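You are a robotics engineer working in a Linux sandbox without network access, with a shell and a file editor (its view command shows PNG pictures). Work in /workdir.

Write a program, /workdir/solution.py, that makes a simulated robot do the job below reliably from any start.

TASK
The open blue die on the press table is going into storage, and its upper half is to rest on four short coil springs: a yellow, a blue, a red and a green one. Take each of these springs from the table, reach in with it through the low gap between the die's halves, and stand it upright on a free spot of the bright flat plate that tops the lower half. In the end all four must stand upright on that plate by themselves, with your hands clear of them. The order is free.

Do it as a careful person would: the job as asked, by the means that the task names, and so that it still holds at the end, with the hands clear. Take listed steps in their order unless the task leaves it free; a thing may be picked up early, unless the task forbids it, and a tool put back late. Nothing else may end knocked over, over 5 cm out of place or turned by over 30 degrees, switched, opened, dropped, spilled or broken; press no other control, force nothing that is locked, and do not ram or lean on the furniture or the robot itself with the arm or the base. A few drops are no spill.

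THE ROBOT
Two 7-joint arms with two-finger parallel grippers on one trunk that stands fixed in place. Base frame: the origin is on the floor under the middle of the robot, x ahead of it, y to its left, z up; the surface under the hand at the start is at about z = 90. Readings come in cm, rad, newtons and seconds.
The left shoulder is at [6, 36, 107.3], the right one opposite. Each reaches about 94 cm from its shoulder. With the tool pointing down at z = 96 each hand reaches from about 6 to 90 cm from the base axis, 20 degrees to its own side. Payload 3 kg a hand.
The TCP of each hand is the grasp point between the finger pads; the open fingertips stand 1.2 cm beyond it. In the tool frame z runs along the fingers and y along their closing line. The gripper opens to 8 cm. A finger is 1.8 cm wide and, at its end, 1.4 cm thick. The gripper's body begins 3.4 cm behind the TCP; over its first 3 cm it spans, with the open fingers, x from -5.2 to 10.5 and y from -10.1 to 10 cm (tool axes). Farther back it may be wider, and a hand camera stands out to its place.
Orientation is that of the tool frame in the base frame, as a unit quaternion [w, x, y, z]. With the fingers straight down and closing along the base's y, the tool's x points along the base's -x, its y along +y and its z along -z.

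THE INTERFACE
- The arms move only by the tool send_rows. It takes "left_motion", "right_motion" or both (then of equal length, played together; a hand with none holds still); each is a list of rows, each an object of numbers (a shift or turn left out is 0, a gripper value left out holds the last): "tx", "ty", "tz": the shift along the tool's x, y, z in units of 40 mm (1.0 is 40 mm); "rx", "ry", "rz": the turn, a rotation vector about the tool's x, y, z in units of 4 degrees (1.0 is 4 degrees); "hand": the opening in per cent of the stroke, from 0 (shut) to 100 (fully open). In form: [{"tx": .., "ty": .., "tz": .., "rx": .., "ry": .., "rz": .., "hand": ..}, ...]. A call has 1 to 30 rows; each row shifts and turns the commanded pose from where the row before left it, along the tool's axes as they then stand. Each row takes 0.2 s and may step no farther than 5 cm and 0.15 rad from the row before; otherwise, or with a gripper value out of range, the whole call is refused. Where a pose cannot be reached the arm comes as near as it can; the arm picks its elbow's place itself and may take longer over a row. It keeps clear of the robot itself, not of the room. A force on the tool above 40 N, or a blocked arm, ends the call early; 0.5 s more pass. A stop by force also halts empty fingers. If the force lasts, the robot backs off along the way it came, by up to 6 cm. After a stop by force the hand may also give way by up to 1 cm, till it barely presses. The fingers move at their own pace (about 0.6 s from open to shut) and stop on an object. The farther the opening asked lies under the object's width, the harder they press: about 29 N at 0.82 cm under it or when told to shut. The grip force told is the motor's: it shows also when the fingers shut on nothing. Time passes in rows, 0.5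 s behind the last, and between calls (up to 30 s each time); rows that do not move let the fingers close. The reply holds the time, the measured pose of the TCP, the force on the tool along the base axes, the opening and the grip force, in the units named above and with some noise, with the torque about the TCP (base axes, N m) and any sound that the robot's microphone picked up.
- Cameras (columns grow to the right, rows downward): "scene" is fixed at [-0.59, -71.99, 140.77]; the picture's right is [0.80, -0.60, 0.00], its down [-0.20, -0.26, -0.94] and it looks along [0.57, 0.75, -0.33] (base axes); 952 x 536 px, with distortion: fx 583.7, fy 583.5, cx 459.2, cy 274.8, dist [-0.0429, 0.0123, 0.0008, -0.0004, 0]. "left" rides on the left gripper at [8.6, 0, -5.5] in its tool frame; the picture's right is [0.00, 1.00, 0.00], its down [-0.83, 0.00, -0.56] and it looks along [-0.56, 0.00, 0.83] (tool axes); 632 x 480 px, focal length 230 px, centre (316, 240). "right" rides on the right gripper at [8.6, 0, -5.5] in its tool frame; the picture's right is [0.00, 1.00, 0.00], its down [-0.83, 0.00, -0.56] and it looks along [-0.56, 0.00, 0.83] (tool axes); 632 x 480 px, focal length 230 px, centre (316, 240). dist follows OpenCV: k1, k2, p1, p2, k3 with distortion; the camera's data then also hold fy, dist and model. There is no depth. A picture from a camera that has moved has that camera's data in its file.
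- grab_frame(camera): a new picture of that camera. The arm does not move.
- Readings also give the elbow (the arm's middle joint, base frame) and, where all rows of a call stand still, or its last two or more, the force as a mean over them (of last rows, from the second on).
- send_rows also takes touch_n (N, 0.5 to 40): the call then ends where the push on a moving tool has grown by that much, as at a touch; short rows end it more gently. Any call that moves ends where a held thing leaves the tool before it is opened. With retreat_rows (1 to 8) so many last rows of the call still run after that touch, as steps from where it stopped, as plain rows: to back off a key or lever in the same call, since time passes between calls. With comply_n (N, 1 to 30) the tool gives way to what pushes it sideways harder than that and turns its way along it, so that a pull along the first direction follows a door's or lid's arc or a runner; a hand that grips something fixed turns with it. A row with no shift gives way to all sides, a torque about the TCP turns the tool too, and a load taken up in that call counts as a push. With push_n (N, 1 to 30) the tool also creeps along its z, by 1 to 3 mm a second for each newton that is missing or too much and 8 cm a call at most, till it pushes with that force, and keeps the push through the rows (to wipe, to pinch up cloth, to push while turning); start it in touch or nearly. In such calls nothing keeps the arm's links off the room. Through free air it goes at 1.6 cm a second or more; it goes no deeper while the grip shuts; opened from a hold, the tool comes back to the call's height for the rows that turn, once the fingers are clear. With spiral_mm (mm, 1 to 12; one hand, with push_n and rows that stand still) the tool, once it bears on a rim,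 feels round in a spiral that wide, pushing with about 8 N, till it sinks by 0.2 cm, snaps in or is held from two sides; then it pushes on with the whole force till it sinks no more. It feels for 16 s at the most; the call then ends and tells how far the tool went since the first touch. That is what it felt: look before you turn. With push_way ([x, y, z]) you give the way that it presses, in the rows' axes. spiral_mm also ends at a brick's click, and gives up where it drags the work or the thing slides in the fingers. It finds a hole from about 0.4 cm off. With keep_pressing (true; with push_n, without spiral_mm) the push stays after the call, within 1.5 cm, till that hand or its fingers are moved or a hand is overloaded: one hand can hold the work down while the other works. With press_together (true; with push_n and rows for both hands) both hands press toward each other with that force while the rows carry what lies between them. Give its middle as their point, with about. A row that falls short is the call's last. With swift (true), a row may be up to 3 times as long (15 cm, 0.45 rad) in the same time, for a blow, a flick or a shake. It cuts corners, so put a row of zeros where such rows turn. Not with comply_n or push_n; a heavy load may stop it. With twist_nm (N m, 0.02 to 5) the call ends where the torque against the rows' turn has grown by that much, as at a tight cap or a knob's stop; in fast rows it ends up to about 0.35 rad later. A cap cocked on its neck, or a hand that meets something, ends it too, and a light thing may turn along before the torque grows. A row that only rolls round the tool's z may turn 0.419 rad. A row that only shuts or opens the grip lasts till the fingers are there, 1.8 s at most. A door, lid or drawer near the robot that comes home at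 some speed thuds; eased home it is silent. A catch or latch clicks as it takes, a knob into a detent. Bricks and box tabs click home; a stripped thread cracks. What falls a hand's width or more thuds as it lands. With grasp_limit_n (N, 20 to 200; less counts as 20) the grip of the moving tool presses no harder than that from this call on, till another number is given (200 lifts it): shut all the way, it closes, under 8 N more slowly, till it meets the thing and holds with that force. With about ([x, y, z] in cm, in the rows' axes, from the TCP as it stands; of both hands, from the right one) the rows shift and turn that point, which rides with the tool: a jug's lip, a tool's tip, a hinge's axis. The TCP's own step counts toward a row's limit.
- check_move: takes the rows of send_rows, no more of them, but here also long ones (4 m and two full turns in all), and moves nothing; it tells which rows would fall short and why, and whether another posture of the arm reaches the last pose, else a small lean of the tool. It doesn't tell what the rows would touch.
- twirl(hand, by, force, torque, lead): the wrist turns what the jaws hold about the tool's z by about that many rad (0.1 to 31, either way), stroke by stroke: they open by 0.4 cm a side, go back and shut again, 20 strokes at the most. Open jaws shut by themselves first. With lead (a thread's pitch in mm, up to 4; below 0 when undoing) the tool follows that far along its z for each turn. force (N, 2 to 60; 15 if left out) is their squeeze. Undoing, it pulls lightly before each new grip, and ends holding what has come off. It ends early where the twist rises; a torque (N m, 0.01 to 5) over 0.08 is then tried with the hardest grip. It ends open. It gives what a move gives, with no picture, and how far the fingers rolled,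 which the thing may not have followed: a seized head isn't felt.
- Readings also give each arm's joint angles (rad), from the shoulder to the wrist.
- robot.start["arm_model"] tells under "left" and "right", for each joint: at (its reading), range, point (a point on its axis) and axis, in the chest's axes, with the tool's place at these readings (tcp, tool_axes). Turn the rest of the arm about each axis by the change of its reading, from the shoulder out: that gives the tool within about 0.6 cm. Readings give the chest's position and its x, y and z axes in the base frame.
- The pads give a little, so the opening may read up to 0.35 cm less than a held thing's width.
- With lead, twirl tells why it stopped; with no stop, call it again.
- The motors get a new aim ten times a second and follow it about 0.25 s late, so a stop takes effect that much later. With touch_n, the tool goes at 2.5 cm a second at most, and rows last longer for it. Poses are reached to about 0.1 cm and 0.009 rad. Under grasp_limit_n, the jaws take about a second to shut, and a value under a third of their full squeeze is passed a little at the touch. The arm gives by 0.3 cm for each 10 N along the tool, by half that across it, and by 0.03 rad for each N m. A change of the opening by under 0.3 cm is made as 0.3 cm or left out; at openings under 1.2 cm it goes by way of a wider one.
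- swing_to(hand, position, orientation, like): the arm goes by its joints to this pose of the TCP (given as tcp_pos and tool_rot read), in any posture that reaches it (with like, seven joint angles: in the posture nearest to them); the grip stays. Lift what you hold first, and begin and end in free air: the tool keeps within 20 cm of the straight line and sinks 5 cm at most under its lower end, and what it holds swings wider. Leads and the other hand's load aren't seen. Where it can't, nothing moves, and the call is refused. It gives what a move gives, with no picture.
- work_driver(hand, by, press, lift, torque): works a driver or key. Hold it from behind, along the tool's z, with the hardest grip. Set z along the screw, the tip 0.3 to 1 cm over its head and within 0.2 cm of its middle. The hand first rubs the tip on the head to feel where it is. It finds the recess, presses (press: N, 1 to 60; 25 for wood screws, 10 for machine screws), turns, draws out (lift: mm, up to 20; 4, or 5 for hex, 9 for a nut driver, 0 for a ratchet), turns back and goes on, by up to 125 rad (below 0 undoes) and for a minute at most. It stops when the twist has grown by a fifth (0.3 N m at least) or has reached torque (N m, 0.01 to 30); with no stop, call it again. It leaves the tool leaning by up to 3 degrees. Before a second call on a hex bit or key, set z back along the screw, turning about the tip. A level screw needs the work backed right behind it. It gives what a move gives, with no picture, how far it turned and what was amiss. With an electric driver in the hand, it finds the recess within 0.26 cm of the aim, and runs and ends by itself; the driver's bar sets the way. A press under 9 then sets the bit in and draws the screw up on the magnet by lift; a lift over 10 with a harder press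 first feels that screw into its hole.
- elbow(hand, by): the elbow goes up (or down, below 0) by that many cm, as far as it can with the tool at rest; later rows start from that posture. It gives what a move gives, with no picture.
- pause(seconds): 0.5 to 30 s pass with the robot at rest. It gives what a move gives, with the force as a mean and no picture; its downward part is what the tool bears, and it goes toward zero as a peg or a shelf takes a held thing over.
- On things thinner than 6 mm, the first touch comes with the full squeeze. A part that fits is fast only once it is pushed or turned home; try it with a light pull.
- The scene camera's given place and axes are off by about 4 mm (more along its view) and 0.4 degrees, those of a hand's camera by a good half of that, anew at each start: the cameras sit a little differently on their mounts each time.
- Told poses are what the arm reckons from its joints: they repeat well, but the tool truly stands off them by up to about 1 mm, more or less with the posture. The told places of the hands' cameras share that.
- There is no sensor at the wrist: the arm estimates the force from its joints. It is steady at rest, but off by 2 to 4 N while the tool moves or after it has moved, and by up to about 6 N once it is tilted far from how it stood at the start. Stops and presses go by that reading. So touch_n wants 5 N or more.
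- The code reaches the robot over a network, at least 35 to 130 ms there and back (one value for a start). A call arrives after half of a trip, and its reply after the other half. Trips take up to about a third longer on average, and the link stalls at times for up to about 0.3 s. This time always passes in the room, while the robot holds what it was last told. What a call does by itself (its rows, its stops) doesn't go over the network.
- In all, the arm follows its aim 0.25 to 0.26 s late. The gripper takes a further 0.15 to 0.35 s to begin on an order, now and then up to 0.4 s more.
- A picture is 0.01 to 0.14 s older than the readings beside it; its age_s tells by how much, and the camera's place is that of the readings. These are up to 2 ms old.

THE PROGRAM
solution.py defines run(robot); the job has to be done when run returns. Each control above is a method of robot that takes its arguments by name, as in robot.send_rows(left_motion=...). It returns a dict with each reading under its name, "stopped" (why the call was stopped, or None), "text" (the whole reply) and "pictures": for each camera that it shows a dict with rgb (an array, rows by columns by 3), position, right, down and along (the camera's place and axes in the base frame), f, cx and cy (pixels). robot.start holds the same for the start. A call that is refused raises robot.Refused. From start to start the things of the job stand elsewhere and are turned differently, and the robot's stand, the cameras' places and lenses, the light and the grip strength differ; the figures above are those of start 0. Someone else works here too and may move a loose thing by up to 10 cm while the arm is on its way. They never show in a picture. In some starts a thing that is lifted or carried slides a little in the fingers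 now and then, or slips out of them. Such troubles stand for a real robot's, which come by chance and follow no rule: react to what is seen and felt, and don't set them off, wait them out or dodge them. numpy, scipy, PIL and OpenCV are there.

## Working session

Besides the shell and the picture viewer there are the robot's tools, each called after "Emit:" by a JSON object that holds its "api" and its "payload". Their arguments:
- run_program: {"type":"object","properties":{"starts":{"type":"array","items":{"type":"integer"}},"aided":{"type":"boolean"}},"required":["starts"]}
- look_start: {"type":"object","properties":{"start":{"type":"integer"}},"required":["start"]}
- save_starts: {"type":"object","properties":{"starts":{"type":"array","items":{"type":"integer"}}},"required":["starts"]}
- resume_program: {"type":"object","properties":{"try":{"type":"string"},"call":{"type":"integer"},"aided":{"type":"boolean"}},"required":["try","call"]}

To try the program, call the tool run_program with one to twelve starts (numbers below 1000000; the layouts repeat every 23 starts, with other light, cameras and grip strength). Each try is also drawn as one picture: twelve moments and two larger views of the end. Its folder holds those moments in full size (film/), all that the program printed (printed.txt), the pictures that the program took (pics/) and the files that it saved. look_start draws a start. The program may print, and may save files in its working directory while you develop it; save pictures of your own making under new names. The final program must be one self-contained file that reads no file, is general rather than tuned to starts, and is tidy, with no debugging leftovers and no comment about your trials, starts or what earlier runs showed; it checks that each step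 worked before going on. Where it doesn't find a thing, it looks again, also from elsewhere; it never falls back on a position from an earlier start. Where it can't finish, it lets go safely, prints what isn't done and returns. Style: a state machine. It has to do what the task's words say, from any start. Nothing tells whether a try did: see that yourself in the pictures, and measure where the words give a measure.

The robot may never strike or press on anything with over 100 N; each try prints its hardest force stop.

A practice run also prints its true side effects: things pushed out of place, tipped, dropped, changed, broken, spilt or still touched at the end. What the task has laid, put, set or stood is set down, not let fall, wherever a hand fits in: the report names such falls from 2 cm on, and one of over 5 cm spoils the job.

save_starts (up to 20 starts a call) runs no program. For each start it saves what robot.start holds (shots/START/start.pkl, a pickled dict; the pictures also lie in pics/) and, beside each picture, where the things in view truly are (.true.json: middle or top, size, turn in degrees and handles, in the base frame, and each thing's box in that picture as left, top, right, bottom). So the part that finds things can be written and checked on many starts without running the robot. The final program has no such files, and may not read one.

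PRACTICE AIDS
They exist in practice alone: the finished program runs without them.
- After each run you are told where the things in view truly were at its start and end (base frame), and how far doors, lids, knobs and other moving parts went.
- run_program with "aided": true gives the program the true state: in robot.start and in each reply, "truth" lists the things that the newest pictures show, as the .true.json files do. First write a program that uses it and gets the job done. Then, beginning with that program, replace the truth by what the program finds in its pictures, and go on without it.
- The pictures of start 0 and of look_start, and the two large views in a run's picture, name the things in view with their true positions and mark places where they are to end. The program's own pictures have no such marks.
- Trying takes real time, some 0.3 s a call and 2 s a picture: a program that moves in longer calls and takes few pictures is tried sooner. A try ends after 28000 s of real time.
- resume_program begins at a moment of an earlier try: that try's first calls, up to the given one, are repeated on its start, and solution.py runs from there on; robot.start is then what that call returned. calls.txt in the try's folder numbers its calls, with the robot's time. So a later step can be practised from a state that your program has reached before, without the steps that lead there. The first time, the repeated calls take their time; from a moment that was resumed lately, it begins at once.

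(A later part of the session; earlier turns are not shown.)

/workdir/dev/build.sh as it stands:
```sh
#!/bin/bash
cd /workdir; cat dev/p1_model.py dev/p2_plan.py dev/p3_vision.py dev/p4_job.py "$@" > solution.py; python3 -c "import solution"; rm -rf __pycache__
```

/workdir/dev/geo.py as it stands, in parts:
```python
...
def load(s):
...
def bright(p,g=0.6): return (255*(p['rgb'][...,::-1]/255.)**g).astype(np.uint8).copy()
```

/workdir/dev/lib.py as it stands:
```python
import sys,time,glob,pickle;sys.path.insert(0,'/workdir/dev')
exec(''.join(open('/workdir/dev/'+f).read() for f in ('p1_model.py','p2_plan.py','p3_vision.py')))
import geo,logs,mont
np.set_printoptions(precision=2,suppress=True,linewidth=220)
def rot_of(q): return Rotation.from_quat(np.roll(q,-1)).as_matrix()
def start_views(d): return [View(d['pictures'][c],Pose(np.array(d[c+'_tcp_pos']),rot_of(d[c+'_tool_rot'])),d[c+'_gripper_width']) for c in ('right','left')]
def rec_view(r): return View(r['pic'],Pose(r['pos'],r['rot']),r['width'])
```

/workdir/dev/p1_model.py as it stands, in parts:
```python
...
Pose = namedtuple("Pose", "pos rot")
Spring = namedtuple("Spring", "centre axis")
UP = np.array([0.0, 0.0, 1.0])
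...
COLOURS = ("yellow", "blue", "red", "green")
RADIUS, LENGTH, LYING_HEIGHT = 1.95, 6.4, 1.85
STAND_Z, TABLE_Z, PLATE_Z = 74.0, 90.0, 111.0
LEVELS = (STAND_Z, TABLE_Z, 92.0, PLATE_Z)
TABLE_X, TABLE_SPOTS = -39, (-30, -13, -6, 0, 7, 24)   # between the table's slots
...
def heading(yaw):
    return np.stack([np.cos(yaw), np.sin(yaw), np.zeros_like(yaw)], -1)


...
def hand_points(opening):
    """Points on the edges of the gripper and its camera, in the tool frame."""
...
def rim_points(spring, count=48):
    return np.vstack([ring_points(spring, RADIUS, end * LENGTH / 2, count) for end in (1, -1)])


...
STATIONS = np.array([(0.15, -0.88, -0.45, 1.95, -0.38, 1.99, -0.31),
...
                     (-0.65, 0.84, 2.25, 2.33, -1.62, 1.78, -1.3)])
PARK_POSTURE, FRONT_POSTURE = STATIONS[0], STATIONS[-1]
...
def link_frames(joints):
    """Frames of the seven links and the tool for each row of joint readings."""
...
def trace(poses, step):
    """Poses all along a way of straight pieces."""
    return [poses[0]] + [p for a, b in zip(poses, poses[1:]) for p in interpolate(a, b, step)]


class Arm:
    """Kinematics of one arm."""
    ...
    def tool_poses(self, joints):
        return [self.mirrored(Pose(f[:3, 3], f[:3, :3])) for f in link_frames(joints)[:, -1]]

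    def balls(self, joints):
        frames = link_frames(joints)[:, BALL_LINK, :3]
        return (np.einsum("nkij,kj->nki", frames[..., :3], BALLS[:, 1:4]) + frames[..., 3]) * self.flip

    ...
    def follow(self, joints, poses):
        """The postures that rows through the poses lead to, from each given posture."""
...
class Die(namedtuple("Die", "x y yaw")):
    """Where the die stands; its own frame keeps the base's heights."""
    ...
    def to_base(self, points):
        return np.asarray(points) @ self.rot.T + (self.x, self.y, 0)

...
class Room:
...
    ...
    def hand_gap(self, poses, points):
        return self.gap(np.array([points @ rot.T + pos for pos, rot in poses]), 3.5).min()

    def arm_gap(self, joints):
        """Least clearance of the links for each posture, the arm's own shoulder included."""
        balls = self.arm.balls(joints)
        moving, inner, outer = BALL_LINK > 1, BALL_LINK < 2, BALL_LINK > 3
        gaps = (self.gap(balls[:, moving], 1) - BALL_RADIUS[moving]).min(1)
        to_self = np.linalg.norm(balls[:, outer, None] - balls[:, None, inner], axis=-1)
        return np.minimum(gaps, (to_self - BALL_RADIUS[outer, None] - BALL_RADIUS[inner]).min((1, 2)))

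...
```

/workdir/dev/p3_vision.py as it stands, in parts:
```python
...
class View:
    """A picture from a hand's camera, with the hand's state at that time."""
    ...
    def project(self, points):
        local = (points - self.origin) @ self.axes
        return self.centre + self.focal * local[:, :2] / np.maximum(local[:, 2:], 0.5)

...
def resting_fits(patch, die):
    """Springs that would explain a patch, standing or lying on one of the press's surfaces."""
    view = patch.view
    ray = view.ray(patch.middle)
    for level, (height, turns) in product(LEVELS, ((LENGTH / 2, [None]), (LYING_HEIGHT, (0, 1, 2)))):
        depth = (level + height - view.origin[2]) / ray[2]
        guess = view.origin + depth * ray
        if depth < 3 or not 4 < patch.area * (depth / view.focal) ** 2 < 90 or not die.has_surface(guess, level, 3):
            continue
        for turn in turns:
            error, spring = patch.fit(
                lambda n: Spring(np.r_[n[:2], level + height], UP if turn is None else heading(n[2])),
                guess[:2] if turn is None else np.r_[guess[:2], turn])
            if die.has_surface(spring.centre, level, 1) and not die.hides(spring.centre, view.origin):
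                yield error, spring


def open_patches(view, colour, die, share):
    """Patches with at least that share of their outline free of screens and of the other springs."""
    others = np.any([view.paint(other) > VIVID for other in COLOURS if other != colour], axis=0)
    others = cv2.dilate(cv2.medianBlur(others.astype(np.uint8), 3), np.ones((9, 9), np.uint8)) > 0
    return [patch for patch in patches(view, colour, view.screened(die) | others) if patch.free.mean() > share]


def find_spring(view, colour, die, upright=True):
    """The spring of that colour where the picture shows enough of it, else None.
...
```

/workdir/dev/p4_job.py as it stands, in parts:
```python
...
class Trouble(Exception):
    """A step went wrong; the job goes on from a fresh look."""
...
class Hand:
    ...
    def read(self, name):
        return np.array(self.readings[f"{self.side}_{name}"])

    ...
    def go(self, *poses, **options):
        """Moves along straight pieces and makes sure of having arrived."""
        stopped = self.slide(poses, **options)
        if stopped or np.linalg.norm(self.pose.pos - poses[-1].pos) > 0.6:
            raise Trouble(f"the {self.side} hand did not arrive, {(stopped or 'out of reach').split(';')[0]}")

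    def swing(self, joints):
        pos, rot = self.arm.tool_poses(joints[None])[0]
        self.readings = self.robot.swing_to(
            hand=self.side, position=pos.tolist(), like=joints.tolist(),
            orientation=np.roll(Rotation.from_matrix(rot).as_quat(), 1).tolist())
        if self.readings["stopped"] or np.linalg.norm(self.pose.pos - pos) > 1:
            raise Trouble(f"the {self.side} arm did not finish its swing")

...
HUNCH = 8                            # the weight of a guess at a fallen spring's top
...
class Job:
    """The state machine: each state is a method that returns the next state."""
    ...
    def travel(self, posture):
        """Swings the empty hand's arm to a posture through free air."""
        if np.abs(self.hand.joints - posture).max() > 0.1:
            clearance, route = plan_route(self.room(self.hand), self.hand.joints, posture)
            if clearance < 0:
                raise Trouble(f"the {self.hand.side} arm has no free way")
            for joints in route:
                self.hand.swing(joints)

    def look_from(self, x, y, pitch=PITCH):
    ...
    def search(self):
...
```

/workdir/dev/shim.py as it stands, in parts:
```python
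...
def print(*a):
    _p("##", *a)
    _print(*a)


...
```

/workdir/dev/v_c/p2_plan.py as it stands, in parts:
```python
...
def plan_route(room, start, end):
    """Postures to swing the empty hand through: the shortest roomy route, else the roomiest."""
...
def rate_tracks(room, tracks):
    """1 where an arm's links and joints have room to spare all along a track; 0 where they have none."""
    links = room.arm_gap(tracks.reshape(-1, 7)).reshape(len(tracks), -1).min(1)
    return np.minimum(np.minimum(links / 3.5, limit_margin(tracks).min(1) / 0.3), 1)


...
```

```bash
cd /workdir; f=runs/045_start166/trace.txt; n=$(grep -n "no free way" $f | head -1 | cut -d: -f1); sed -n "$((n-16)),$((n+8))p" $f | cut -c1-230; tail -5 $f | cut -c1-200
```

```text
    83 send_rows r t=231.7 [57.91  2.88 96.18] yaw -10 pitch 29.6 q [-0.35  0.9   1.33  2.12 -2.1   1.45 -1.05] w 3.59 F [-4.2  2.8 -1.4]   
    84 look right | [47.  28.2 93.2] t0 | [58.6  2.8 96.1] t0 IN[ 0.69  0.04 -0.08] | [ 6.4  3.5 75.8] t90 | [-1.3  6.2 75.8] t90
       evidence 3.2 seat [ 0.67 -0.18 -0.81]
== enter green missing [] {}
DROP at [-3.76 11.39 80.2 ]
    85 send_rows r t=238.9 [  2.67  10.17 101.93] yaw 117 pitch 71.8 q [-0.21  1.04  1.87  2.54 -1.13  0.99 -3.13] w 3.59 F [-2.3  0.4 -1.4]   
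    86 send_rows r t=242.3 [-3.37 11.06 81.66] yaw 150 pitch 74.6 q [ 0.27  1.1   1.23  2.42 -1.47  0.74 -3.18] w 3.59 F [-1.  -0.3  0.2]   
    87 send_rows r t=243.7 [-3.38 11.07 81.67] yaw 150 pitch 74.6 q [ 0.28  1.1   1.24  2.42 -1.47  0.74 -3.18] w 8.01 F [-1.1  1.2  3.4]   
    88 send_rows r t=245.3 [-3.4  11.05 90.69] yaw 150 pitch 74.8 q [ 0.13  1.05  1.5   2.47 -1.24  0.87 -3.27] w 8.01 F [-1.6  1.8 -0.5]   
## Trouble: D.
== recover green missing [] {}
    89 send_rows r t=247.1 [-3.41 11.06 90.68] yaw 150 pitch 74.8 q [ 0.13  1.05  1.5   2.47 -1.24  0.87 -3.27] w 0.00 F [-1.6  1.8 -0.4]   
    90 send_rows r t=248.3 [-3.41 11.06 90.68] yaw 150 pitch 74.8 q [ 0.13  1.05  1.5   2.47 -1.24  0.87 -3.27] w 5.95 F [-1.6  1.8 -0.5]   
    91 send_rows r t=249.7 [-3.4 11.2 97.5] yaw 151 pitch 75.1 q [ 0.06  1.05  1.7   2.44 -1.08  1.   -3.32] w 5.95 F [ 0.   1.2 -0.1]   
== choose green missing ['green'] {'yellow': '[46.85 27.82 93.2 ]', 'blue': '[ 5.85  3.13 75.85][ 1.   -0.03  0.  ]', 'red': '[-1.83  5.75 75.85][-0.51 -0.86 -0.  ]', 'green': '[-3.78 11.27 90.26][-0.61  0.35  0.71]'}
== search green missing ['green'] {}
## Trouble: the right arm has no free way.
== recover green missing ['green'] {}
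== choose green missing ['green'] {'yellow': '[46.85 27.82 93.2 ]', 'blue': '[ 5.85  3.13 75.85][ 1.   -0.03  0.  ]', 'red': '[-1.83  5.75 75.85][-0.51 -0.86 -0.  ]', 'green': '[-3.78 11.27 90.26][-0.61  0.35  0.71]'}
== search green missing ['green'] {}
## Trouble: the right arm has no free way.
== recover green missing ['green'] {}
== choose green missing ['green'] {'yellow': '[46.85 27.82 93.2 ]', 'blue': '[ 5.85  3.13 75.85][ 1.   -0.03  0.  ]', 'red': '[-1.83  5.75 75.85][-0.51 -0.86 -0.  ]', 'green': '[-3.78 11.27 90.26][-0.61  0.35  0.71]'}
== search green missing ['green'] {}
## Trouble: the right arm has no free way.
== search green missing ['green'] {}
## Trouble: the right arm has no free way.
== finish green missing ['green'] {}
## Trouble: the right arm has no free way.
## Not on the plate: yellow, blue, red, green.
```

```bash
cd /workdir; cat > /tmp/m12.py <<'E'
exec(open('/workdir/dev/lib.py').read())
R,L=Arm('right'),Arm('left')
ob=L.balls(PARK_POSTURE[None])[0]
room=Room(R,Die(88,-2,0),[],ob)
P=hand_points(8)
q=np.array([0.06,1.05,1.7,2.44,-1.08,1.,-3.32])
def parts(a,b):
    line = link_frames(np.linspace(a, b, 12))[:, -1, :3, 3]
    sag = min(line[0, 2], line[-1, 2]) - line[:, 2].min()
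    bow = np.linalg.norm(line - np.linspace(line[0], line[-1], 12), axis=1).max()
    j=np.linspace(a,b,30)
    return np.array([room.arm_gap(j).min(),room.hand_gap(R.tool_poses(j),P),2*(4.8-sag),19-bow])
for b in STATIONS[1:]: print(parts(q,b))
here=R.tool_poses(q[None])[0]
for f in (0.25,0.5,0.75,1):
    to=Pose(here.pos+f*(room.die.to_base((-55,0,118))-here.pos),here.rot)
    tr=R.follow(q[None],trace([here,to],3))
    print(f,to.pos,rate_tracks(room,tr),room.hand_gap(trace([here,to],3),P),[parts(tr[0,-1],b) for b in STATIONS[1:]])
E
python3 /tmp/m12.py
```

```text
[ 2.85 -4.56  9.14  0.78]
[ 5.05 -0.93  9.6  13.19]
0.25 [  5.69   8.01 102.79] [0.41] 0.45751081134551974 [array([3.81, 1.18, 6.96, 1.36]), array([13.52,  3.84,  9.6 , 14.51])]
0.5 [ 14.79   4.67 107.86] [-0.23] 0.45751081134551974 [array([3.81, 8.34, 5.05, 2.35]), array([14.22, 10.63,  9.6 , 15.17])]
0.75 [ 23.9    1.34 112.93] [-0.85] 0.45751081134551974 [array([ 3.81, 15.99,  4.31,  4.17]), array([15.56, 18.23,  9.18, 15.71])]
1 [ 33.  -2. 118.] [-1.46] 0.45751081134551974 [array([ 3.81, 19.3 ,  4.76,  6.89]), array([15.56, 20.22,  8.22, 16.56])]
```

```bash
cd /workdir; python3 - <<'E'
def sub(f,a,b):
    s=open(f).read(); assert s.count(a)==1,(f,a,s.count(a)); open(f,'w').write(s.replace(a,b))
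j='dev/p4_job.py'
sub(j,'''        """Swings the empty hand's arm to a posture through free air."""
        if np.abs(self.hand.joints - posture).max() > 0.1:
            clearance, route = plan_route(self.room(self.hand), self.hand.joints, posture)
            if clearance < 0:
                raise Trouble(f"the {self.hand.side} arm has no free way")
            for joints in route:
                self.hand.swing(joints)
''','''        """Swings the empty hand's arm to a posture through free air; if hemmed in, it edges toward the open."""
        hand = self.hand
        if np.abs(hand.joints - posture).max() > 0.1:
            clearance, route = plan_route(self.room(hand), hand.joints, posture)
            if clearance < 0:
                here, front = hand.arm.tool_poses(np.array([hand.joints, FRONT_POSTURE]))
                hand.go(Pose(here.pos + 0.2 * (front.pos - here.pos), here.rot), touch_n=10)
                raise Trouble(f"the {hand.side} arm had no free way")
            for joints in route:
                hand.swing(joints)
''')
E
cat > /tmp/res3.py <<'E'


def _survey(self):
    self.die = Die(88.0, -2.0, 0.0)
    self.hand = self.hands[0]
    self.springs = dict(yellow=Spring(np.array([46.85, 27.82, 93.2]), UP), blue=Spring(np.array([5.85, 3.13, 75.85]), heading(0.)),
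                        red=Spring(np.array([-1.83, 5.75, 75.85]), np.array([-0.51, -0.86, 0])), green=Spring(np.array([-3.78, 11.27, 90.26]), np.array([-0.61, 0.35, 0.71])))
    self.missing = {"green"}
    self.sureness.update(green=HUNCH, red=HUNCH, blue=HUNCH)
    return self.choose


Job.survey = _survey
E
dev/build.sh dev/shim.py /tmp/res3.py
```

```text
(no output)
```

Emit:
{"api": "resume_program", "payload": {"try": "045_start166", "call": 91, "aided": true}}

```text
start 166: the program ran to its end; ended at 691 s after 116 calls; force stops 0; side effects: none; picture: runs/046_start166/film.png
truly, at the start (base frame, cm): short die spring middle [47.0, 28.2, 93.2], turned 118.0 degrees; die nest top [88.0, -2.0, 111.0], turned -90.0 degrees; short die spring middle [45.3, -27.9, 93.2], turned -121.0 degrees; short die spring middle [46.0, 5.7, 93.2], turned 151.0 degrees; short die spring middle [46.5, -10.7, 93.2], turned -66.0 degrees; clamp nut middle [66.2, 32.2, 94.6], turned -90.0 degrees
truly, at the end (base frame, cm): short die spring middle [83.7, -2.0, 114.2], turned 78.0 degrees; short die spring middle [77.6, -1.9, 114.2], turned -67.0 degrees; short die spring middle [80.1, -9.0, 114.2], turned 143.0 degrees; short die spring middle [80.2, 5.0, 114.2], turned -52.0 degrees
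truly, parts that move: die lifter pad slides from 0 (shut) to 52 (open) mm: -0 at the start, -0 to -0 on the way, -0 at the end
Trouble: the right arm had no free way.
All four springs stand on the plate.
```

```bash
cd /workdir; cat > /tmp/reg6.py <<'E'
exec(open('/workdir/dev/lib.py').read())
import os,re
files=sorted(glob.glob('runs/0[1-4]*/log.pkl'))[int(sys.argv[1])::2]
n=hit=0;bad=[];errs=[]
for f in files:
    try: D=pickle.load(open(f,'rb'))
    except Exception as e: continue
    s=int(re.search(r'start(\d+)',f).group(1))
    d,die,spr=geo.load(s%23); die=Die(die[0],die[1],0)
    for r in D['log']:
        if 'png' not in r: continue
        p=dict(r['pic']);c=np.array([[5,-20,74],[5,0,74],[5,20,74],[14,0,74.]])
        loc=(c-np.array(p['position']))@np.column_stack([p['right'],p['down'],p['along']])
        uv=np.array([p['cx'],p['cy']])+p['f']*loc[:,:2]/loc[:,2:]
        if not ((loc[:,2]>0)&(uv[:,0]>0)&(uv[:,0]<632)&(uv[:,1]>0)&(uv[:,1]<405)).any(): continue
        p['rgb']=cv2.imdecode(np.frombuffer(r['png'],np.uint8),1)[...,::-1]
        v=View(p,Pose(r['pos'],r['rot']),r['width']);n+=1
        for col in COLOURS:
            sp=find_spring(v,col,die)
            if sp is not None and sp.centre[2]<80:
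                hit+=1
                T=[np.linalg.norm(np.array(t['centre'])-sp.centre) for t in r.get('truth') or [] if t['name']=='short die spring']
                if not T or min(T)>2: bad.append((f.split('/')[1],r['n'],r['state'],col,sp.centre.round(1).tolist(),T and round(min(T),1)))
                else: errs.append(min(T))
print(n,hit,np.percentile(errs,[50,90,100]) if errs else None)
for b in bad: print(b)
E
export OMP_NUM_THREADS=1 OPENBLAS_NUM_THREADS=1; python3 /tmp/reg6.py 0 > /tmp/r0.txt 2>&1 & python3 /tmp/reg6.py 1 > /tmp/r1.txt 2>&1; wait; head -30 /tmp/r0.txt /tmp/r1.txt
```

```text
==> /tmp/r0.txt <==
165 86 [0.28 0.63 0.95]
('010_start22', 157, 'approach', 'yellow', [-16.6, 6.9, 75.8], [])
('034_start122', 174, 'approach', 'yellow', [-19.9, -8.0, 75.8], np.float64(60.3))
('036_start154', 82, 'approach', 'yellow', [-15.7, -7.9, 75.8], np.float64(61.6))
('037_start151', 163, 'approach', 'yellow', [-15.7, 32.9, 75.8], np.float64(68.6))
('043_start161', 13, 'search', 'green', [-7.9, -1.8, 75.8], [])
('043_start161', 18, 'approach', 'green', [-7.3, -1.8, 75.8], [])

==> /tmp/r1.txt <==
112 58 [0.4  0.69 1.08]
('012_start17', 104, 'approach', 'yellow', [-15.0, -7.9, 75.8], np.float64(61.5))
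('042_start161', 13, 'search', 'green', [-7.8, -1.7, 75.8], [])
('042_start161', 25, 'search', 'green', [-8.3, -1.6, 75.8], [])
```

```bash
cd /workdir; cat > /tmp/reg7.py <<'E'
exec(open('/workdir/dev/lib.py').read())
import re
tiles=[]
for f,n in (('010_start22',157),('034_start122',174),('036_start154',82),('037_start151',163),('012_start17',104)):
    D=pickle.load(open(f'runs/{f}/log.pkl','rb'));s=int(re.search(r'start(\d+)',f).group(1))
    d,die,spr=geo.load(s%23); die=Die(die[0],die[1],0)
    r=[r for r in D['log'] if r['n']==n][0];p=dict(r['pic'])
    p['rgb']=cv2.imdecode(np.frombuffer(r['png'],np.uint8),1)[...,::-1]
    v=View(p,Pose(r['pos'],r['rot']),r['width']);sp=find_spring(v,'yellow',die)
    im=geo.bright(p)
    cv2.polylines(im,[cv2.convexHull(v.project(rim_points(sp)).astype(np.int32))],True,(255,0,255))
    print(f,v.origin,[(round(e,2),s.centre) for pa in open_patches(v,'yellow',die,0.48) for e,s in resting_fits(pa,die)],[(pa.area,pa.free.mean()) for pa in open_patches(v,'yellow',die,0.48)])
    tiles.append(im)
tiles.append(0*im)
cv2.imwrite('/tmp/fp.png',np.vstack([np.hstack(tiles[i:i+2]) for i in (0,2,4)]))
E
python3 /tmp/reg7.py | cut -c1-400
```

```text
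010_start22 [ 45.13 -32.54 101.1 ] [(np.float64(1.42), array([-6.45,  5.79, 77.2 ])), (np.float64(1.42), array([-16.29,  14.33,  75.85])), (np.float64(1.41), array([-9.83,  9.14, 75.85])), (np.float64(1.45), array([-13.54,  15.61,  75.85])), (np.float64(0.52), array([-9.56,  1.86, 77.2 ])), (np.float64(0.28), array([-16.57,   6.91,  75.85])), (np.float64(0.28), array([-16.58,   6.91,  75.85])), (n
034_start122 [ 43.77  16.81 101.28] [(np.float64(1.03), array([-10.61,  14.17,  77.2 ])), (np.float64(0.97), array([-18.08,  12.73,  75.85])), (np.float64(0.96), array([-16.32,  13.  ,  75.85])), (np.float64(0.96), array([-17.78,  12.78,  75.85])), (np.float64(0.52), array([-15.77,  -6.35,  77.2 ])), (np.float64(0.31), array([-19.89,  -7.98,  75.85])), (np.float64(0.31), array([-19.9 ,  -7.99,  75
036_start154 [ 48.58 -10.65 101.46] [(np.float64(1.01), array([-9.5 ,  6.71, 77.2 ])), (np.float64(0.94), array([-14.06,   7.33,  75.85])), (np.float64(0.94), array([-13.92,   7.26,  75.85])), (np.float64(0.94), array([-12.91,   6.99,  75.85])), (np.float64(0.52), array([-12.08,  -7.77,  77.2 ])), (np.float64(0.32), array([-17.33,  -7.62,  75.85])), (np.float64(0.32), array([-17.33,  -7.62,  75.85
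037_start151 [ 48.85  -5.83 101.48] [(np.float64(1.24), array([-6.75,  6.22, 77.2 ])), (np.float64(1.19), array([-12.76,   7.11,  75.85])), (np.float64(1.2), array([-12.96,   7.29,  75.85])), (np.float64(1.19), array([-13.91,   7.74,  75.85])), (np.float64(0.37), array([-15.61,  32.86,  75.85])), (np.float64(0.32), array([-15.74,  32.97,  75.85])), (np.float64(0.32), array([-15.73,  32.95,  75.85]
012_start17 [ 49.17 -11.89 101.22] [(np.float64(0.61), array([-10.29,  -8.73,  77.2 ])), (np.float64(0.31), array([-15.  ,  -7.93,  75.85])), (np.float64(0.36), array([-15.73,  -7.95,  75.85])), (np.float64(0.31), array([-15.41,  -7.9 ,  75.85]))] [(246, np.float64(0.5))]
```

View /tmp/fp.png

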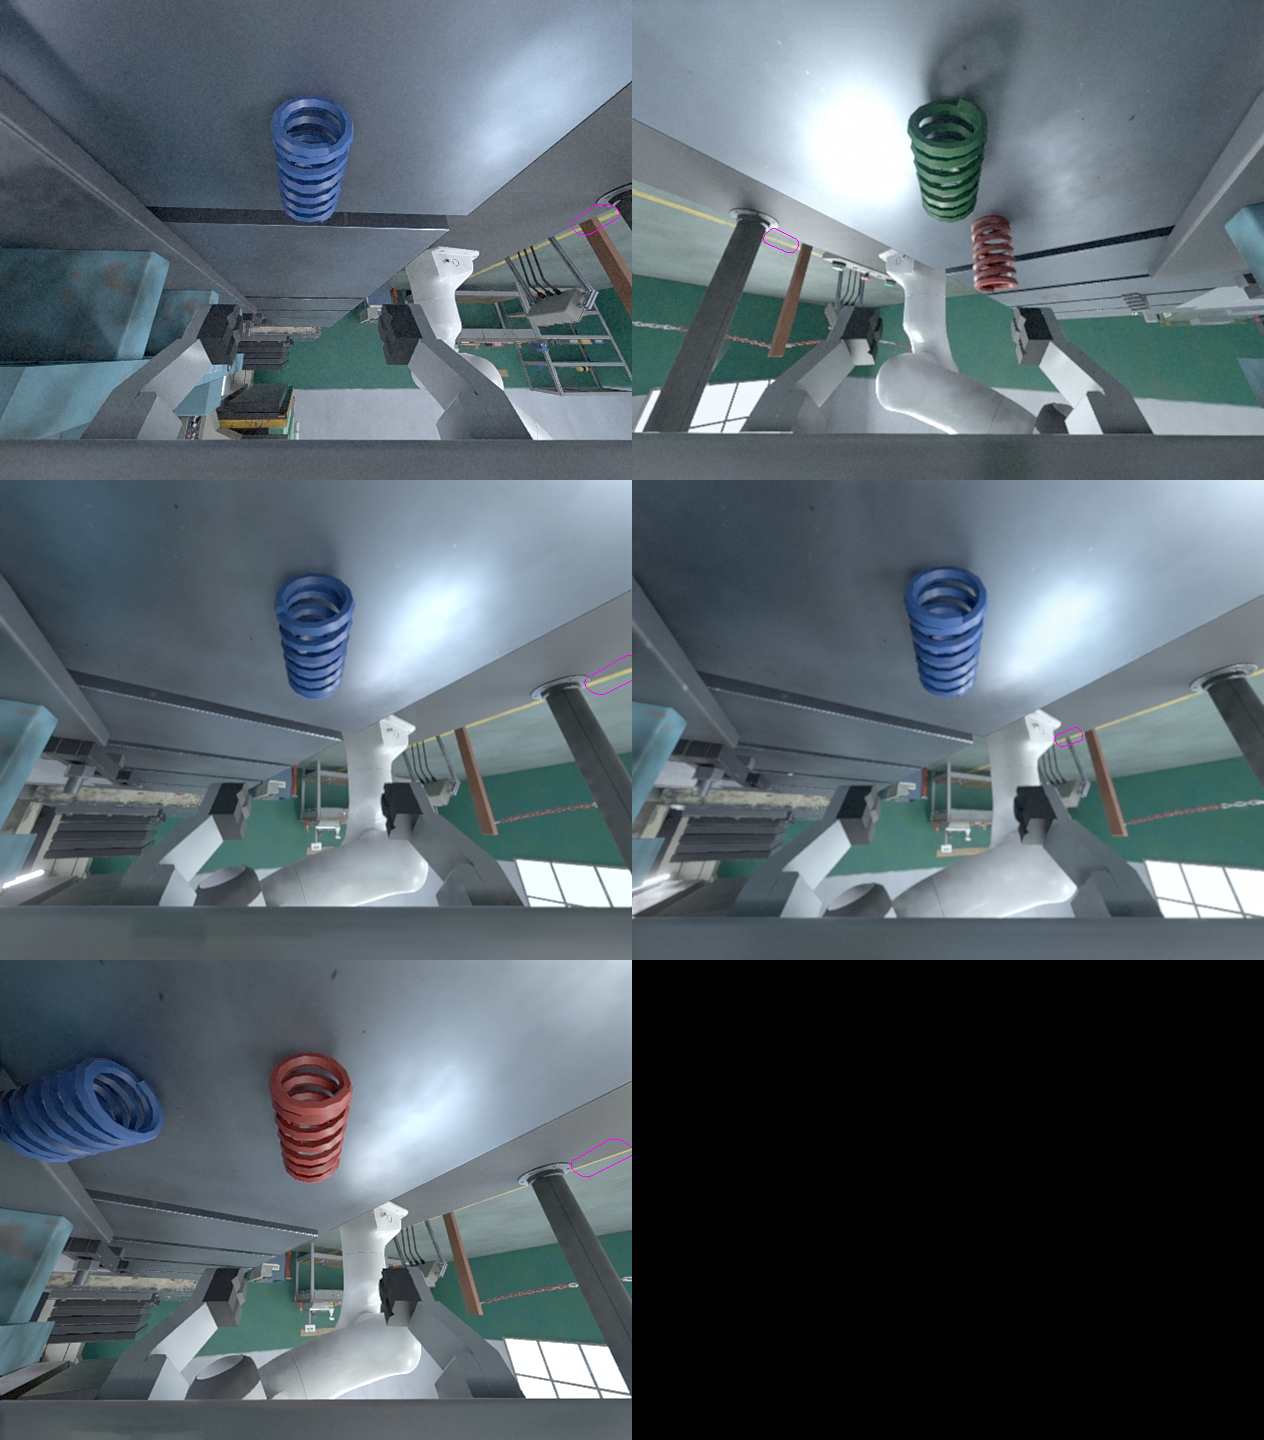

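```bash
cd /workdir; python3 - <<'E'
def sub(f,a,b):
    s=open(f).read(); assert s.count(a)==1,(f,a,s.count(a)); open(f,'w').write(s.replace(a,b))
v='dev/p3_vision.py'
sub(v,'''    """Springs that would explain a patch, standing or lying on one of the press's surfaces."""
    view = patch.view
    ray = view.ray(patch.middle)
    for level, (height, turns) in product(LEVELS, ((LENGTH / 2, [None]), (LYING_HEIGHT, (0, 1, 2)))):
''','''    """Springs that would explain a patch, standing or lying on one of the surfaces.

    The stand counts only when seen from above: at a low angle the floor's markings show at its edge.
    """
    view = patch.view
    ray = view.ray(patch.middle)
    levels = PRESS_LEVELS + (STAND_Z,) if ray[2] < -0.55 * np.linalg.norm(ray) else PRESS_LEVELS
    for level, (height, turns) in product(levels, ((LENGTH / 2, [None]), (LYING_HEIGHT, (0, 1, 2)))):
''')
sub('dev/p1_model.py',"LEVELS = (STAND_Z, TABLE_Z, 92.0, PLATE_Z)","PRESS_LEVELS = (TABLE_Z, 92.0, PLATE_Z)")
E
export OMP_NUM_THREADS=1 OPENBLAS_NUM_THREADS=1; python3 /tmp/reg6.py 0 > /tmp/r0.txt 2>&1 & python3 /tmp/reg6.py 1 > /tmp/r1.txt 2>&1; wait; head -30 /tmp/r0.txt /tmp/r1.txt; dev/build.sh; diff dev/final_c.py solution.py; awk 'length>120{print FNR": "length}' solution.py
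```

```text
==> /tmp/r0.txt <==
165 70 [0.27 0.59 0.88]
('043_start161', 13, 'search', 'green', [-7.9, -1.8, 75.8], [])
('043_start161', 18, 'approach', 'green', [-7.3, -1.8, 75.8], [])

==> /tmp/r1.txt <==
112 47 [0.38 0.58 0.69]
('042_start161', 13, 'search', 'green', [-7.8, -1.7, 75.8], [])
('042_start161', 25, 'search', 'green', [-8.3, -1.6, 75.8], [])
32,33c32,33
< TABLE_Z, PLATE_Z = 90.0, 111.0
< LEVELS = (TABLE_Z, 92.0, PLATE_Z)
---
> STAND_Z, TABLE_Z, PLATE_Z = 74.0, 90.0, 111.0
> PRESS_LEVELS = (TABLE_Z, 92.0, PLATE_Z)
54a55,64
> # The robot's own stand, in the base frame: a spring that bounces off the table may land on it.
> STAND = np.array([
>     (-20, 16, -50, 50, 0, STAND_Z),          # top
>     (-9, 13.5, 26.5, 46, 74, 88),            # foot of an arm
>     (-9, 13.5, -46, -26.5, 74, 88),          # foot of an arm
>     (-20.5, -11.5, -4.6, 4.6, 74, 75),       # foot of the pole
>     (-19, -12.5, -3, 3, 74, 150),            # pole
>     (-19, -5, -8, 8, 149.5, 160),            # head
> ])
> TOPS = np.r_[PRESS[:, 5], STAND[:, 5]]
135c145
<                      (-0.29, -0.33, 1.57, 1.63, -1.1, 2.03, -0.75),
---
>                      (-0.29, -0.26, 1.57, 1.63, -1.1, 2.03, -0.75),
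271a282,285
>     def boxes(self, points):
>         """The boxes of the press and those of the stand, each with the points in their frame."""
>         return (PRESS, self.to_own(points)), (STAND, points)
> 
273,275c287,289
<         """How far points lie outside each box of the press, axis by axis."""
<         own = self.to_own(points)[..., None, :]
<         return np.maximum(PRESS[:, 0::2] - own, own - PRESS[:, 1::2])
---
>         """How far points lie outside each box, axis by axis."""
>         return np.concatenate([np.maximum(boxes[:, 0::2] - own[..., None, :], own[..., None, :] - boxes[:, 1::2])
>                                for boxes, own in self.boxes(points)], -2)
278c292
<         """Whether a spring at this point could rest on the front part of the press at that height."""
---
>         """Whether a spring at this point could rest at that height, on the stand or the front part of the press."""
280c294
<         return (x < 15 and abs(y) < 80 and (beyond[PRESS[:, 5] == level, :2] < slack - 0.6).all(1).any()
---
>         return (x < 15 and abs(y) < 80 and (beyond[TOPS == level, :2] < slack - 0.6).all(1).any()
299c313
<     """What one arm has to keep clear of: the press, some springs and the other arm.
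---
>     """What one arm has to keep clear of: the press, the stand, some springs and the other arm.
307c321,322
<     def gap(self, points):
---
>     def gap(self, points, berth):
>         """Clearance of points that have to give the other arm a berth."""
309,312c324,328
<         gaps = (cdist(flat, self.other_balls) - BALL_RADIUS).min(1) - 1
<         own = np.ascontiguousarray(self.die.to_own(flat).T)
<         for box in PRESS:
<             gaps = np.minimum(gaps, outside(np.maximum(box[0::2, None] - own, own - box[1::2, None])))
---
>         gaps = (cdist(flat, self.other_balls) - BALL_RADIUS).min(1) - berth
>         for boxes, own in self.die.boxes(flat):
>             own = np.ascontiguousarray(own.T)
>             for box in boxes:
>                 gaps = np.minimum(gaps, outside(np.maximum(box[0::2, None] - own, own - box[1::2, None])))
319c335
<         return self.gap(np.array([points @ rot.T + pos for pos, rot in poses])).min()
---
>         return self.gap(np.array([points @ rot.T + pos for pos, rot in poses]), 3.5).min()
325c341
<         gaps = (self.gap(balls[:, moving]) - BALL_RADIUS[moving]).min(1)
---
>         gaps = (self.gap(balls[:, moving], 1) - BALL_RADIUS[moving]).min(1)
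670c686,689
<     """Springs that would explain a patch, standing or lying on one of the press's surfaces."""
---
>     """Springs that would explain a patch, standing or lying on one of the surfaces.
> 
>     The stand counts only when seen from above: at a low angle the floor's markings show at its edge.
>     """
673c692,693
<     for level, (height, turns) in product(LEVELS, ((LENGTH / 2, [None]), (LYING_HEIGHT, (0, 1, 2)))):
---
>     levels = PRESS_LEVELS + (STAND_Z,) if ray[2] < -0.55 * np.linalg.norm(ray) else PRESS_LEVELS
>     for level, (height, turns) in product(levels, ((LENGTH / 2, [None]), (LYING_HEIGHT, (0, 1, 2)))):
696a717
>     One that has fallen off the table is expected to lie.
697a719,722
>     def doubt(fit):
>         error, spring = fit
>         return error + 0.12 * (is_upright(spring) != (upright and spring.centre[2] > TABLE_Z))
> 
699c724
<     error, spring = min(fits, key=lambda fit: fit[0] + 0.12 * (is_upright(fit[1]) != upright), default=(np.inf, None))
---
>     error, spring = min(fits, key=doubt, default=(np.inf, None))
839c864,865
< LOOKOUTS = ((-45, 0), (-45, 24), (-45, -24), (-32, 10), (-32, -10), (-42, 48), (-42, -48))
---
> # Places before the die to look from; with the fingers straight down the camera looks back at the stand.
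> LOOKOUTS = ((-45, 0), (-45, 24), (-45, -24), (-32, 10), (-32, -10), (-62, 0, QUARTER), (-42, 48), (-42, -48))
871a898
>         self.put_downs = 0           # begun since it was taken
937,939c964,967
<         """Swings the empty hand's arm to a posture through free air."""
<         if np.abs(self.hand.joints - posture).max() > 0.1:
<             clearance, route = plan_route(self.room(self.hand), self.hand.joints, posture)
---
>         """Swings the empty hand's arm to a posture through free air; if hemmed in, it edges toward the open."""
>         hand = self.hand
>         if np.abs(hand.joints - posture).max() > 0.1:
>             clearance, route = plan_route(self.room(hand), hand.joints, posture)
941c969,971
<                 raise Trouble(f"the {self.hand.side} arm has no free way")
---
>                 here, front = hand.arm.tool_poses(np.array([hand.joints, FRONT_POSTURE]))
>                 hand.go(Pose(here.pos + 0.2 * (front.pos - here.pos), here.rot), touch_n=10)
>                 raise Trouble(f"the {hand.side} arm had no free way")
943c973
<                 self.hand.swing(joints)
---
>                 hand.swing(joints)
945c975
<     def look_from(self, x, y):
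---
>     def look_from(self, x, y, pitch=PITCH):
947,948c977,978
<         place = self.die.to_base((min(x, CLEAR_X), y, 104))
<         plan = best(plan_reach(self.room(self.hand), place, yaw, STANDING_GRIP) for yaw in fan(60, 20))
---
>         place, grip = self.die.to_base((min(x, CLEAR_X), y, 104)), STANDING_GRIP._replace(pitch=pitch)
>         plan = best(plan_reach(self.room(self.hand), place, yaw, grip) for yaw in fan(60, 20))
987c1017
<         hand.slide([lifted(hand.pose, TABLE_Z - hand.pose.pos[2])], step=0.5, touch_n=6)
---
>         hand.slide([lifted(hand.pose, STAND_Z - hand.pose.pos[2])], step=0.5, touch_n=6)
1014c1044
<         """Looks over the table and the plate from several places; after that it is the other hand's turn.
---
>         """Looks over the table, the plate and the stand from several places; after that it is the other hand's turn.
1081c1111
<         self.grip, self.seat = self.plan.grip, None
---
>         self.grip, self.seat, self.put_downs = self.plan.grip, None, 0
1122c1152,1153
<         if self.plan.quality <= 0:
---
>         self.put_downs += 1
>         if self.plan.quality <= 0 or self.put_downs > 3:
```

```bash
cd /workdir; cp solution.py dev/final_d.py; md5sum solution.py; tail -5 solution.py
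```

```text
bd72aff3d45b8002bf18f834000bdbe0  solution.py
        print(f"Not on the plate: {', '.join(undone)}." if undone else "All four springs stand on the plate.")


def run(robot):
    Job(robot).run()
```

Emit:
{"api": "run_program", "payload": {"starts": [170,171,172,173,174,175,176,177,178,179]}}

```text
start 170: the program ran to its end; ended at 173 s after 71 calls; force stops 0; side effects: none; picture: runs/047_start170/film.png
truly, at the start (base frame, cm): short die spring middle [44.8, 30.4, 93.2], turned -159.0 degrees; die nest top [83.0, 8.0, 111.0], turned -90.0 degrees; short die spring middle [42.6, -7.4, 93.2], turned 28.0 degrees; short die spring middle [44.7, 15.3, 93.2], turned 39.0 degrees; short die spring middle [44.2, 0.2, 93.2], turned 172.0 degrees
truly, at the end (base frame, cm): short die spring middle [72.8, 8.0, 114.2], turned -158.0 degrees; die nest top [83.0, 8.0, 111.0], turned -90.0 degrees; short die spring middle [75.1, 15.1, 114.2], turned 63.0 degrees; short die spring middle [75.1, 1.1, 114.2], turned 24.0 degrees; short die spring middle [79.0, 8.0, 114.2], turned -167.0 degrees
truly, parts that move: die lifter pad slides from 0 (shut) to 52 (open) mm: -0 at the start, -0 to -0 on the way, -0 at the end
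All four springs stand on the plate.

start 171: the program ran to its end; ended at 187 s after 71 calls; force stops 0; side effects: none; picture: runs/047_start171/film.png
truly, at the start (base frame, cm): short die spring middle [41.9, 35.1, 93.2], turned 73.0 degrees; die nest top [83.0, 8.0, 111.0], turned -90.0 degrees; short die spring middle [41.5, -18.4, 93.2], turned -140.0 degrees; short die spring middle [43.0, 10.1, 93.2], turned 5.0 degrees; short die spring middle [42.6, -6.3, 93.2], turned -19.0 degrees
truly, at the end (base frame, cm): short die spring middle [72.8, 8.2, 114.2], turned 54.0 degrees; die nest top [83.0, 8.0, 111.0], turned -90.0 degrees; short die spring middle [75.3, 15.3, 114.2], turned -75.0 degrees; short die spring middle [78.9, 8.1, 114.2], turned -4.0 degrees; short die spring middle [75.3, 1.2, 114.2], turned -14.0 degrees
truly, parts that move: die lifter pad slides from 0 (shut) to 52 (open) mm: -0 at the start, -0 to -0 on the way, -0 at the end
All four springs stand on the plate.

start 172: the program ran to its end; ended at 185 s after 84 calls; force stops 0; side effects: none; picture: runs/047_start172/film.png
truly, at the start (base frame, cm): short die spring middle [43.9, 26.6, 93.2], turned 14.0 degrees; die nest top [83.0, 8.0, 111.0], turned -90.0 degrees; short die spring middle [42.3, -21.8, 93.2], turned 80.0 degrees; short die spring middle [43.0, 11.9, 93.2], turned -161.0 degrees; short die spring middle [44.3, -5.7, 93.2], turned -23.0 degrees
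truly, at the end (base frame, cm): short die spring middle [75.1, 15.2, 114.2], turned 37.0 degrees; die nest top [83.0, 8.0, 111.0], turned -90.0 degrees; short die spring middle [72.6, 8.2, 114.2], turned 140.0 degrees; short die spring middle [78.6, 8.2, 114.2], turned -168.0 degrees; short die spring middle [75.4, 1.2, 114.2], turned -36.0 degrees
truly, parts that move: die lifter pad slides from 0 (shut) to 52 (open) mm: -0 at the start, -0 to -0 on the way, -0 at the end
Trouble: the green spring has slid in the fingers.
All four springs stand on the plate.

start 173: the program ran to its end; ended at 176 s after 71 calls; force stops 0; side effects: none; picture: runs/047_start173/film.png
truly, at the start (base frame, cm): short die spring middle [43.4, 22.3, 93.2], turned 29.0 degrees; die nest top [83.0, 3.0, 111.0], turned -90.0 degrees; short die spring middle [41.9, -29.0, 93.2], turned -7.0 degrees; short die spring middle [42.9, 0.1, 93.2], turned 77.0 degrees; short die spring middle [42.2, -7.9, 93.2], turned 43.0 degrees
truly, at the end (base frame, cm): short die spring middle [75.2, 10.6, 114.2], turned 42.0 degrees; die nest top [83.0, 3.0, 111.0], turned -90.0 degrees; short die spring middle [72.7, 3.5, 114.2], turned 67.0 degrees; short die spring middle [78.6, 3.6, 114.2], turned 77.0 degrees; short die spring middle [75.4, -3.6, 114.2], turned 56.0 degrees
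truly, parts that move: die lifter pad slides from 0 (shut) to 52 (open) mm: -0 at the start, -0 to -0 on the way, -0 at the end
All four springs stand on the plate.

start 174: the program ran to its end; ended at 159 s after 71 calls; force stops 0; side effects: none; picture: runs/047_start174/film.png
truly, at the start (base frame, cm): short die spring middle [45.0, 22.0, 93.2], turned 135.0 degrees; die nest top [83.0, 3.0, 111.0], turned -90.0 degrees; short die spring middle [44.6, -8.1, 93.2], turned -27.0 degrees; short die spring middle [45.6, 13.9, 93.2], turned -152.0 degrees; short die spring middle [43.7, 6.7, 93.2], turned -166.0 degrees
truly, at the end (base frame, cm): short die spring middle [72.4, 3.3, 114.2], turned 136.0 degrees; short die spring middle [75.1, -3.6, 114.2], turned -22.0 degrees; short die spring middle [75.0, 10.4, 114.2], turned -144.0 degrees; short die spring middle [78.7, 3.3, 114.2], turned -168.0 degrees
truly, parts that move: die lifter pad slides from 0 (shut) to 52 (open) mm: -0 at the start, -0 to -0 on the way, -0 at the end
All four springs stand on the plate.

start 175: the program ran to its end; ended at 219 s after 88 calls; force stops 0; side effects: none; picture: runs/047_start175/film.png
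truly, at the start (base frame, cm): short die spring middle [49.7, 21.9, 93.2], turned 2.0 degrees; die nest top [88.0, -2.0, 111.0], turned -90.0 degrees; short die spring middle [48.3, -19.4, 93.2], turned 49.0 degrees; short die spring middle [48.1, 3.6, 93.2], turned 6.0 degrees; short die spring middle [49.9, -10.2, 93.2], turned 15.0 degrees
truly, at the end (base frame, cm): short die spring middle [77.4, -1.7, 114.2], turned -34.0 degrees; die nest top [88.0, -2.0, 111.0], turned -90.0 degrees; short die spring middle [79.8, 5.3, 114.2], turned 97.0 degrees; short die spring middle [80.5, -8.8, 114.2], turned -9.0 degrees; short die spring middle [83.8, -1.7, 114.2], turned 14.0 degrees
truly, parts that move: die lifter pad slides from 0 (shut) to 52 (open) mm: -0 at the start, -0 to -0 on the way, -0 at the end
Trouble: the green spring has slid in the fingers.
All four springs stand on the plate.

start 176: the program ran to its end; ended at 171 s after 71 calls; force stops 0; side effects: none; picture: runs/047_start176/film.png
truly, at the start (base frame, cm): short die spring middle [43.0, 26.2, 93.2], turned -90.0 degrees; die nest top [83.0, 8.0, 111.0], turned -90.0 degrees; short die spring middle [44.0, -17.7, 93.2], turned 167.0 degrees; short die spring middle [43.6, 20.0, 93.2], turned 103.0 degrees; short die spring middle [41.8, 3.5, 93.2], turned 159.0 degrees
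truly, at the end (base frame, cm): short die spring middle [72.4, 8.2, 114.2], turned -90.0 degrees; die nest top [83.0, 8.0, 111.0], turned -90.0 degrees; short die spring middle [75.0, 1.2, 114.2], turned -159.0 degrees; short die spring middle [74.9, 15.1, 114.2], turned 68.0 degrees; short die spring middle [78.6, 8.3, 114.2], turned 148.0 degrees
truly, parts that move: die lifter pad slides from 0 (shut) to 52 (open) mm: -0 at the start, -0 to -0 on the way, -0 at the end
All four springs stand on the plate.

start 177: the program ran to its end; ended at 591 s after 249 calls; force stops 0; side effects: none; picture: runs/047_start177/film.png
truly, at the start (base frame, cm): short die spring middle [42.6, 9.5, 93.2], turned -59.0 degrees; die nest top [83.0, -2.0, 111.0], turned -90.0 degrees; short die spring middle [42.9, -34.1, 93.2], turned 47.0 degrees; short die spring middle [45.1, -4.8, 93.2], turned -25.0 degrees; short die spring middle [43.6, -15.0, 93.2], turned -123.0 degrees
truly, at the end (base frame, cm): short die spring middle [74.8, -8.9, 114.2], turned -172.0 degrees; die nest top [83.0, -2.0, 111.0], turned -90.0 degrees; short die spring middle [74.7, 5.0, 114.2], turned 71.0 degrees; short die spring middle [72.5, -1.9, 114.2], turned 112.0 degrees; short die spring middle [78.3, -1.9, 114.2], turned -159.0 degrees
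truly, parts that move: die lifter pad slides from 0 (shut) to 52 (open) mm: -0 at the start, -0 to -0 on the way, -0 at the end
Trouble: the right hand did not arrive, stopped in row 12 (right hand): the held thing left the tool.
Trouble: the yellow spring has slid in the fingers.
Trouble: the yellow spring has slid in the fingers.
Trouble: the yellow spring has slid in the fingers.
Trouble: the yellow spring has slid in the fingers.
Trouble: the green spring has slid in the fingers.
Trouble: the yellow spring has slid in the fingers.
Trouble: the yellow spring is not as it was.
Trouble: the right hand did not arrive, stopped in row 4 (right hand): the held thing left the tool.
Trouble: the right hand did not arrive, stopped in row 13 (right hand): the held thing left the tool.
Trouble: the left hand did not arrive, stopped in row 5 (left hand): the held thing left the tool.
All four springs stand on the plate.

start 178: the program ran to its end; ended at 182 s after 74 calls; force stops 0; side effects: none; picture: runs/047_start178/film.png
truly, at the start (base frame, cm): short die spring middle [42.1, 22.6, 93.2], turned -122.0 degrees; die nest top [83.0, 3.0, 111.0], turned -90.0 degrees; short die spring middle [41.3, -32.6, 93.2], turned -103.0 degrees; short die spring middle [41.5, -1.2, 93.2], turned 75.0 degrees; short die spring middle [43.0, -8.8, 93.2], turned -90.0 degrees
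truly, at the end (base frame, cm): short die spring middle [75.0, 10.5, 114.2], turned -103.0 degrees; die nest top [83.0, 3.0, 111.0], turned -90.0 degrees; short die spring middle [72.7, 3.4, 114.2], turned -82.0 degrees; short die spring middle [78.5, 3.6, 114.2], turned 64.0 degrees; short die spring middle [75.1, -3.5, 114.2], turned -82.0 degrees
truly, parts that move: die lifter pad slides from 0 (shut) to 52 (open) mm: -0 at the start, -0 to -0 on the way, -0 at the end
All four springs stand on the plate.

start 179: the program ran to its end; ended at 166 s after 71 calls; force stops 0; side effects: none; picture: runs/047_start179/film.png
truly, at the start (base frame, cm): short die spring middle [38.3, 23.3, 93.2], turned 96.0 degrees; die nest top [78.0, 3.0, 111.0], turned -90.0 degrees; short die spring middle [37.6, -25.2, 93.2], turned 71.0 degrees; short die spring middle [38.0, 11.6, 93.2], turned -19.0 degrees; short die spring middle [37.5, -12.1, 93.2], turned -1.0 degrees; die lifter pad middle [78.0, 3.0, 110.4], slid to -0.0 (shut 0.0, open 5.2)
truly, at the end (base frame, cm): short die spring middle [70.6, 10.2, 114.2], turned 101.0 degrees; die nest top [78.0, 3.0, 111.0], turned -90.0 degrees; short die spring middle [68.3, 3.1, 114.2], turned 142.0 degrees; short die spring middle [74.2, 3.0, 114.2], turned -25.0 degrees; short die spring middle [70.8, -4.0, 114.2], turned 25.0 degrees
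truly, parts that move: die lifter pad slides from 0 (shut) to 52 (open) mm: -0 at the start, -0 to -0 on the way, -0 at the end
All four springs stand on the plate.
```

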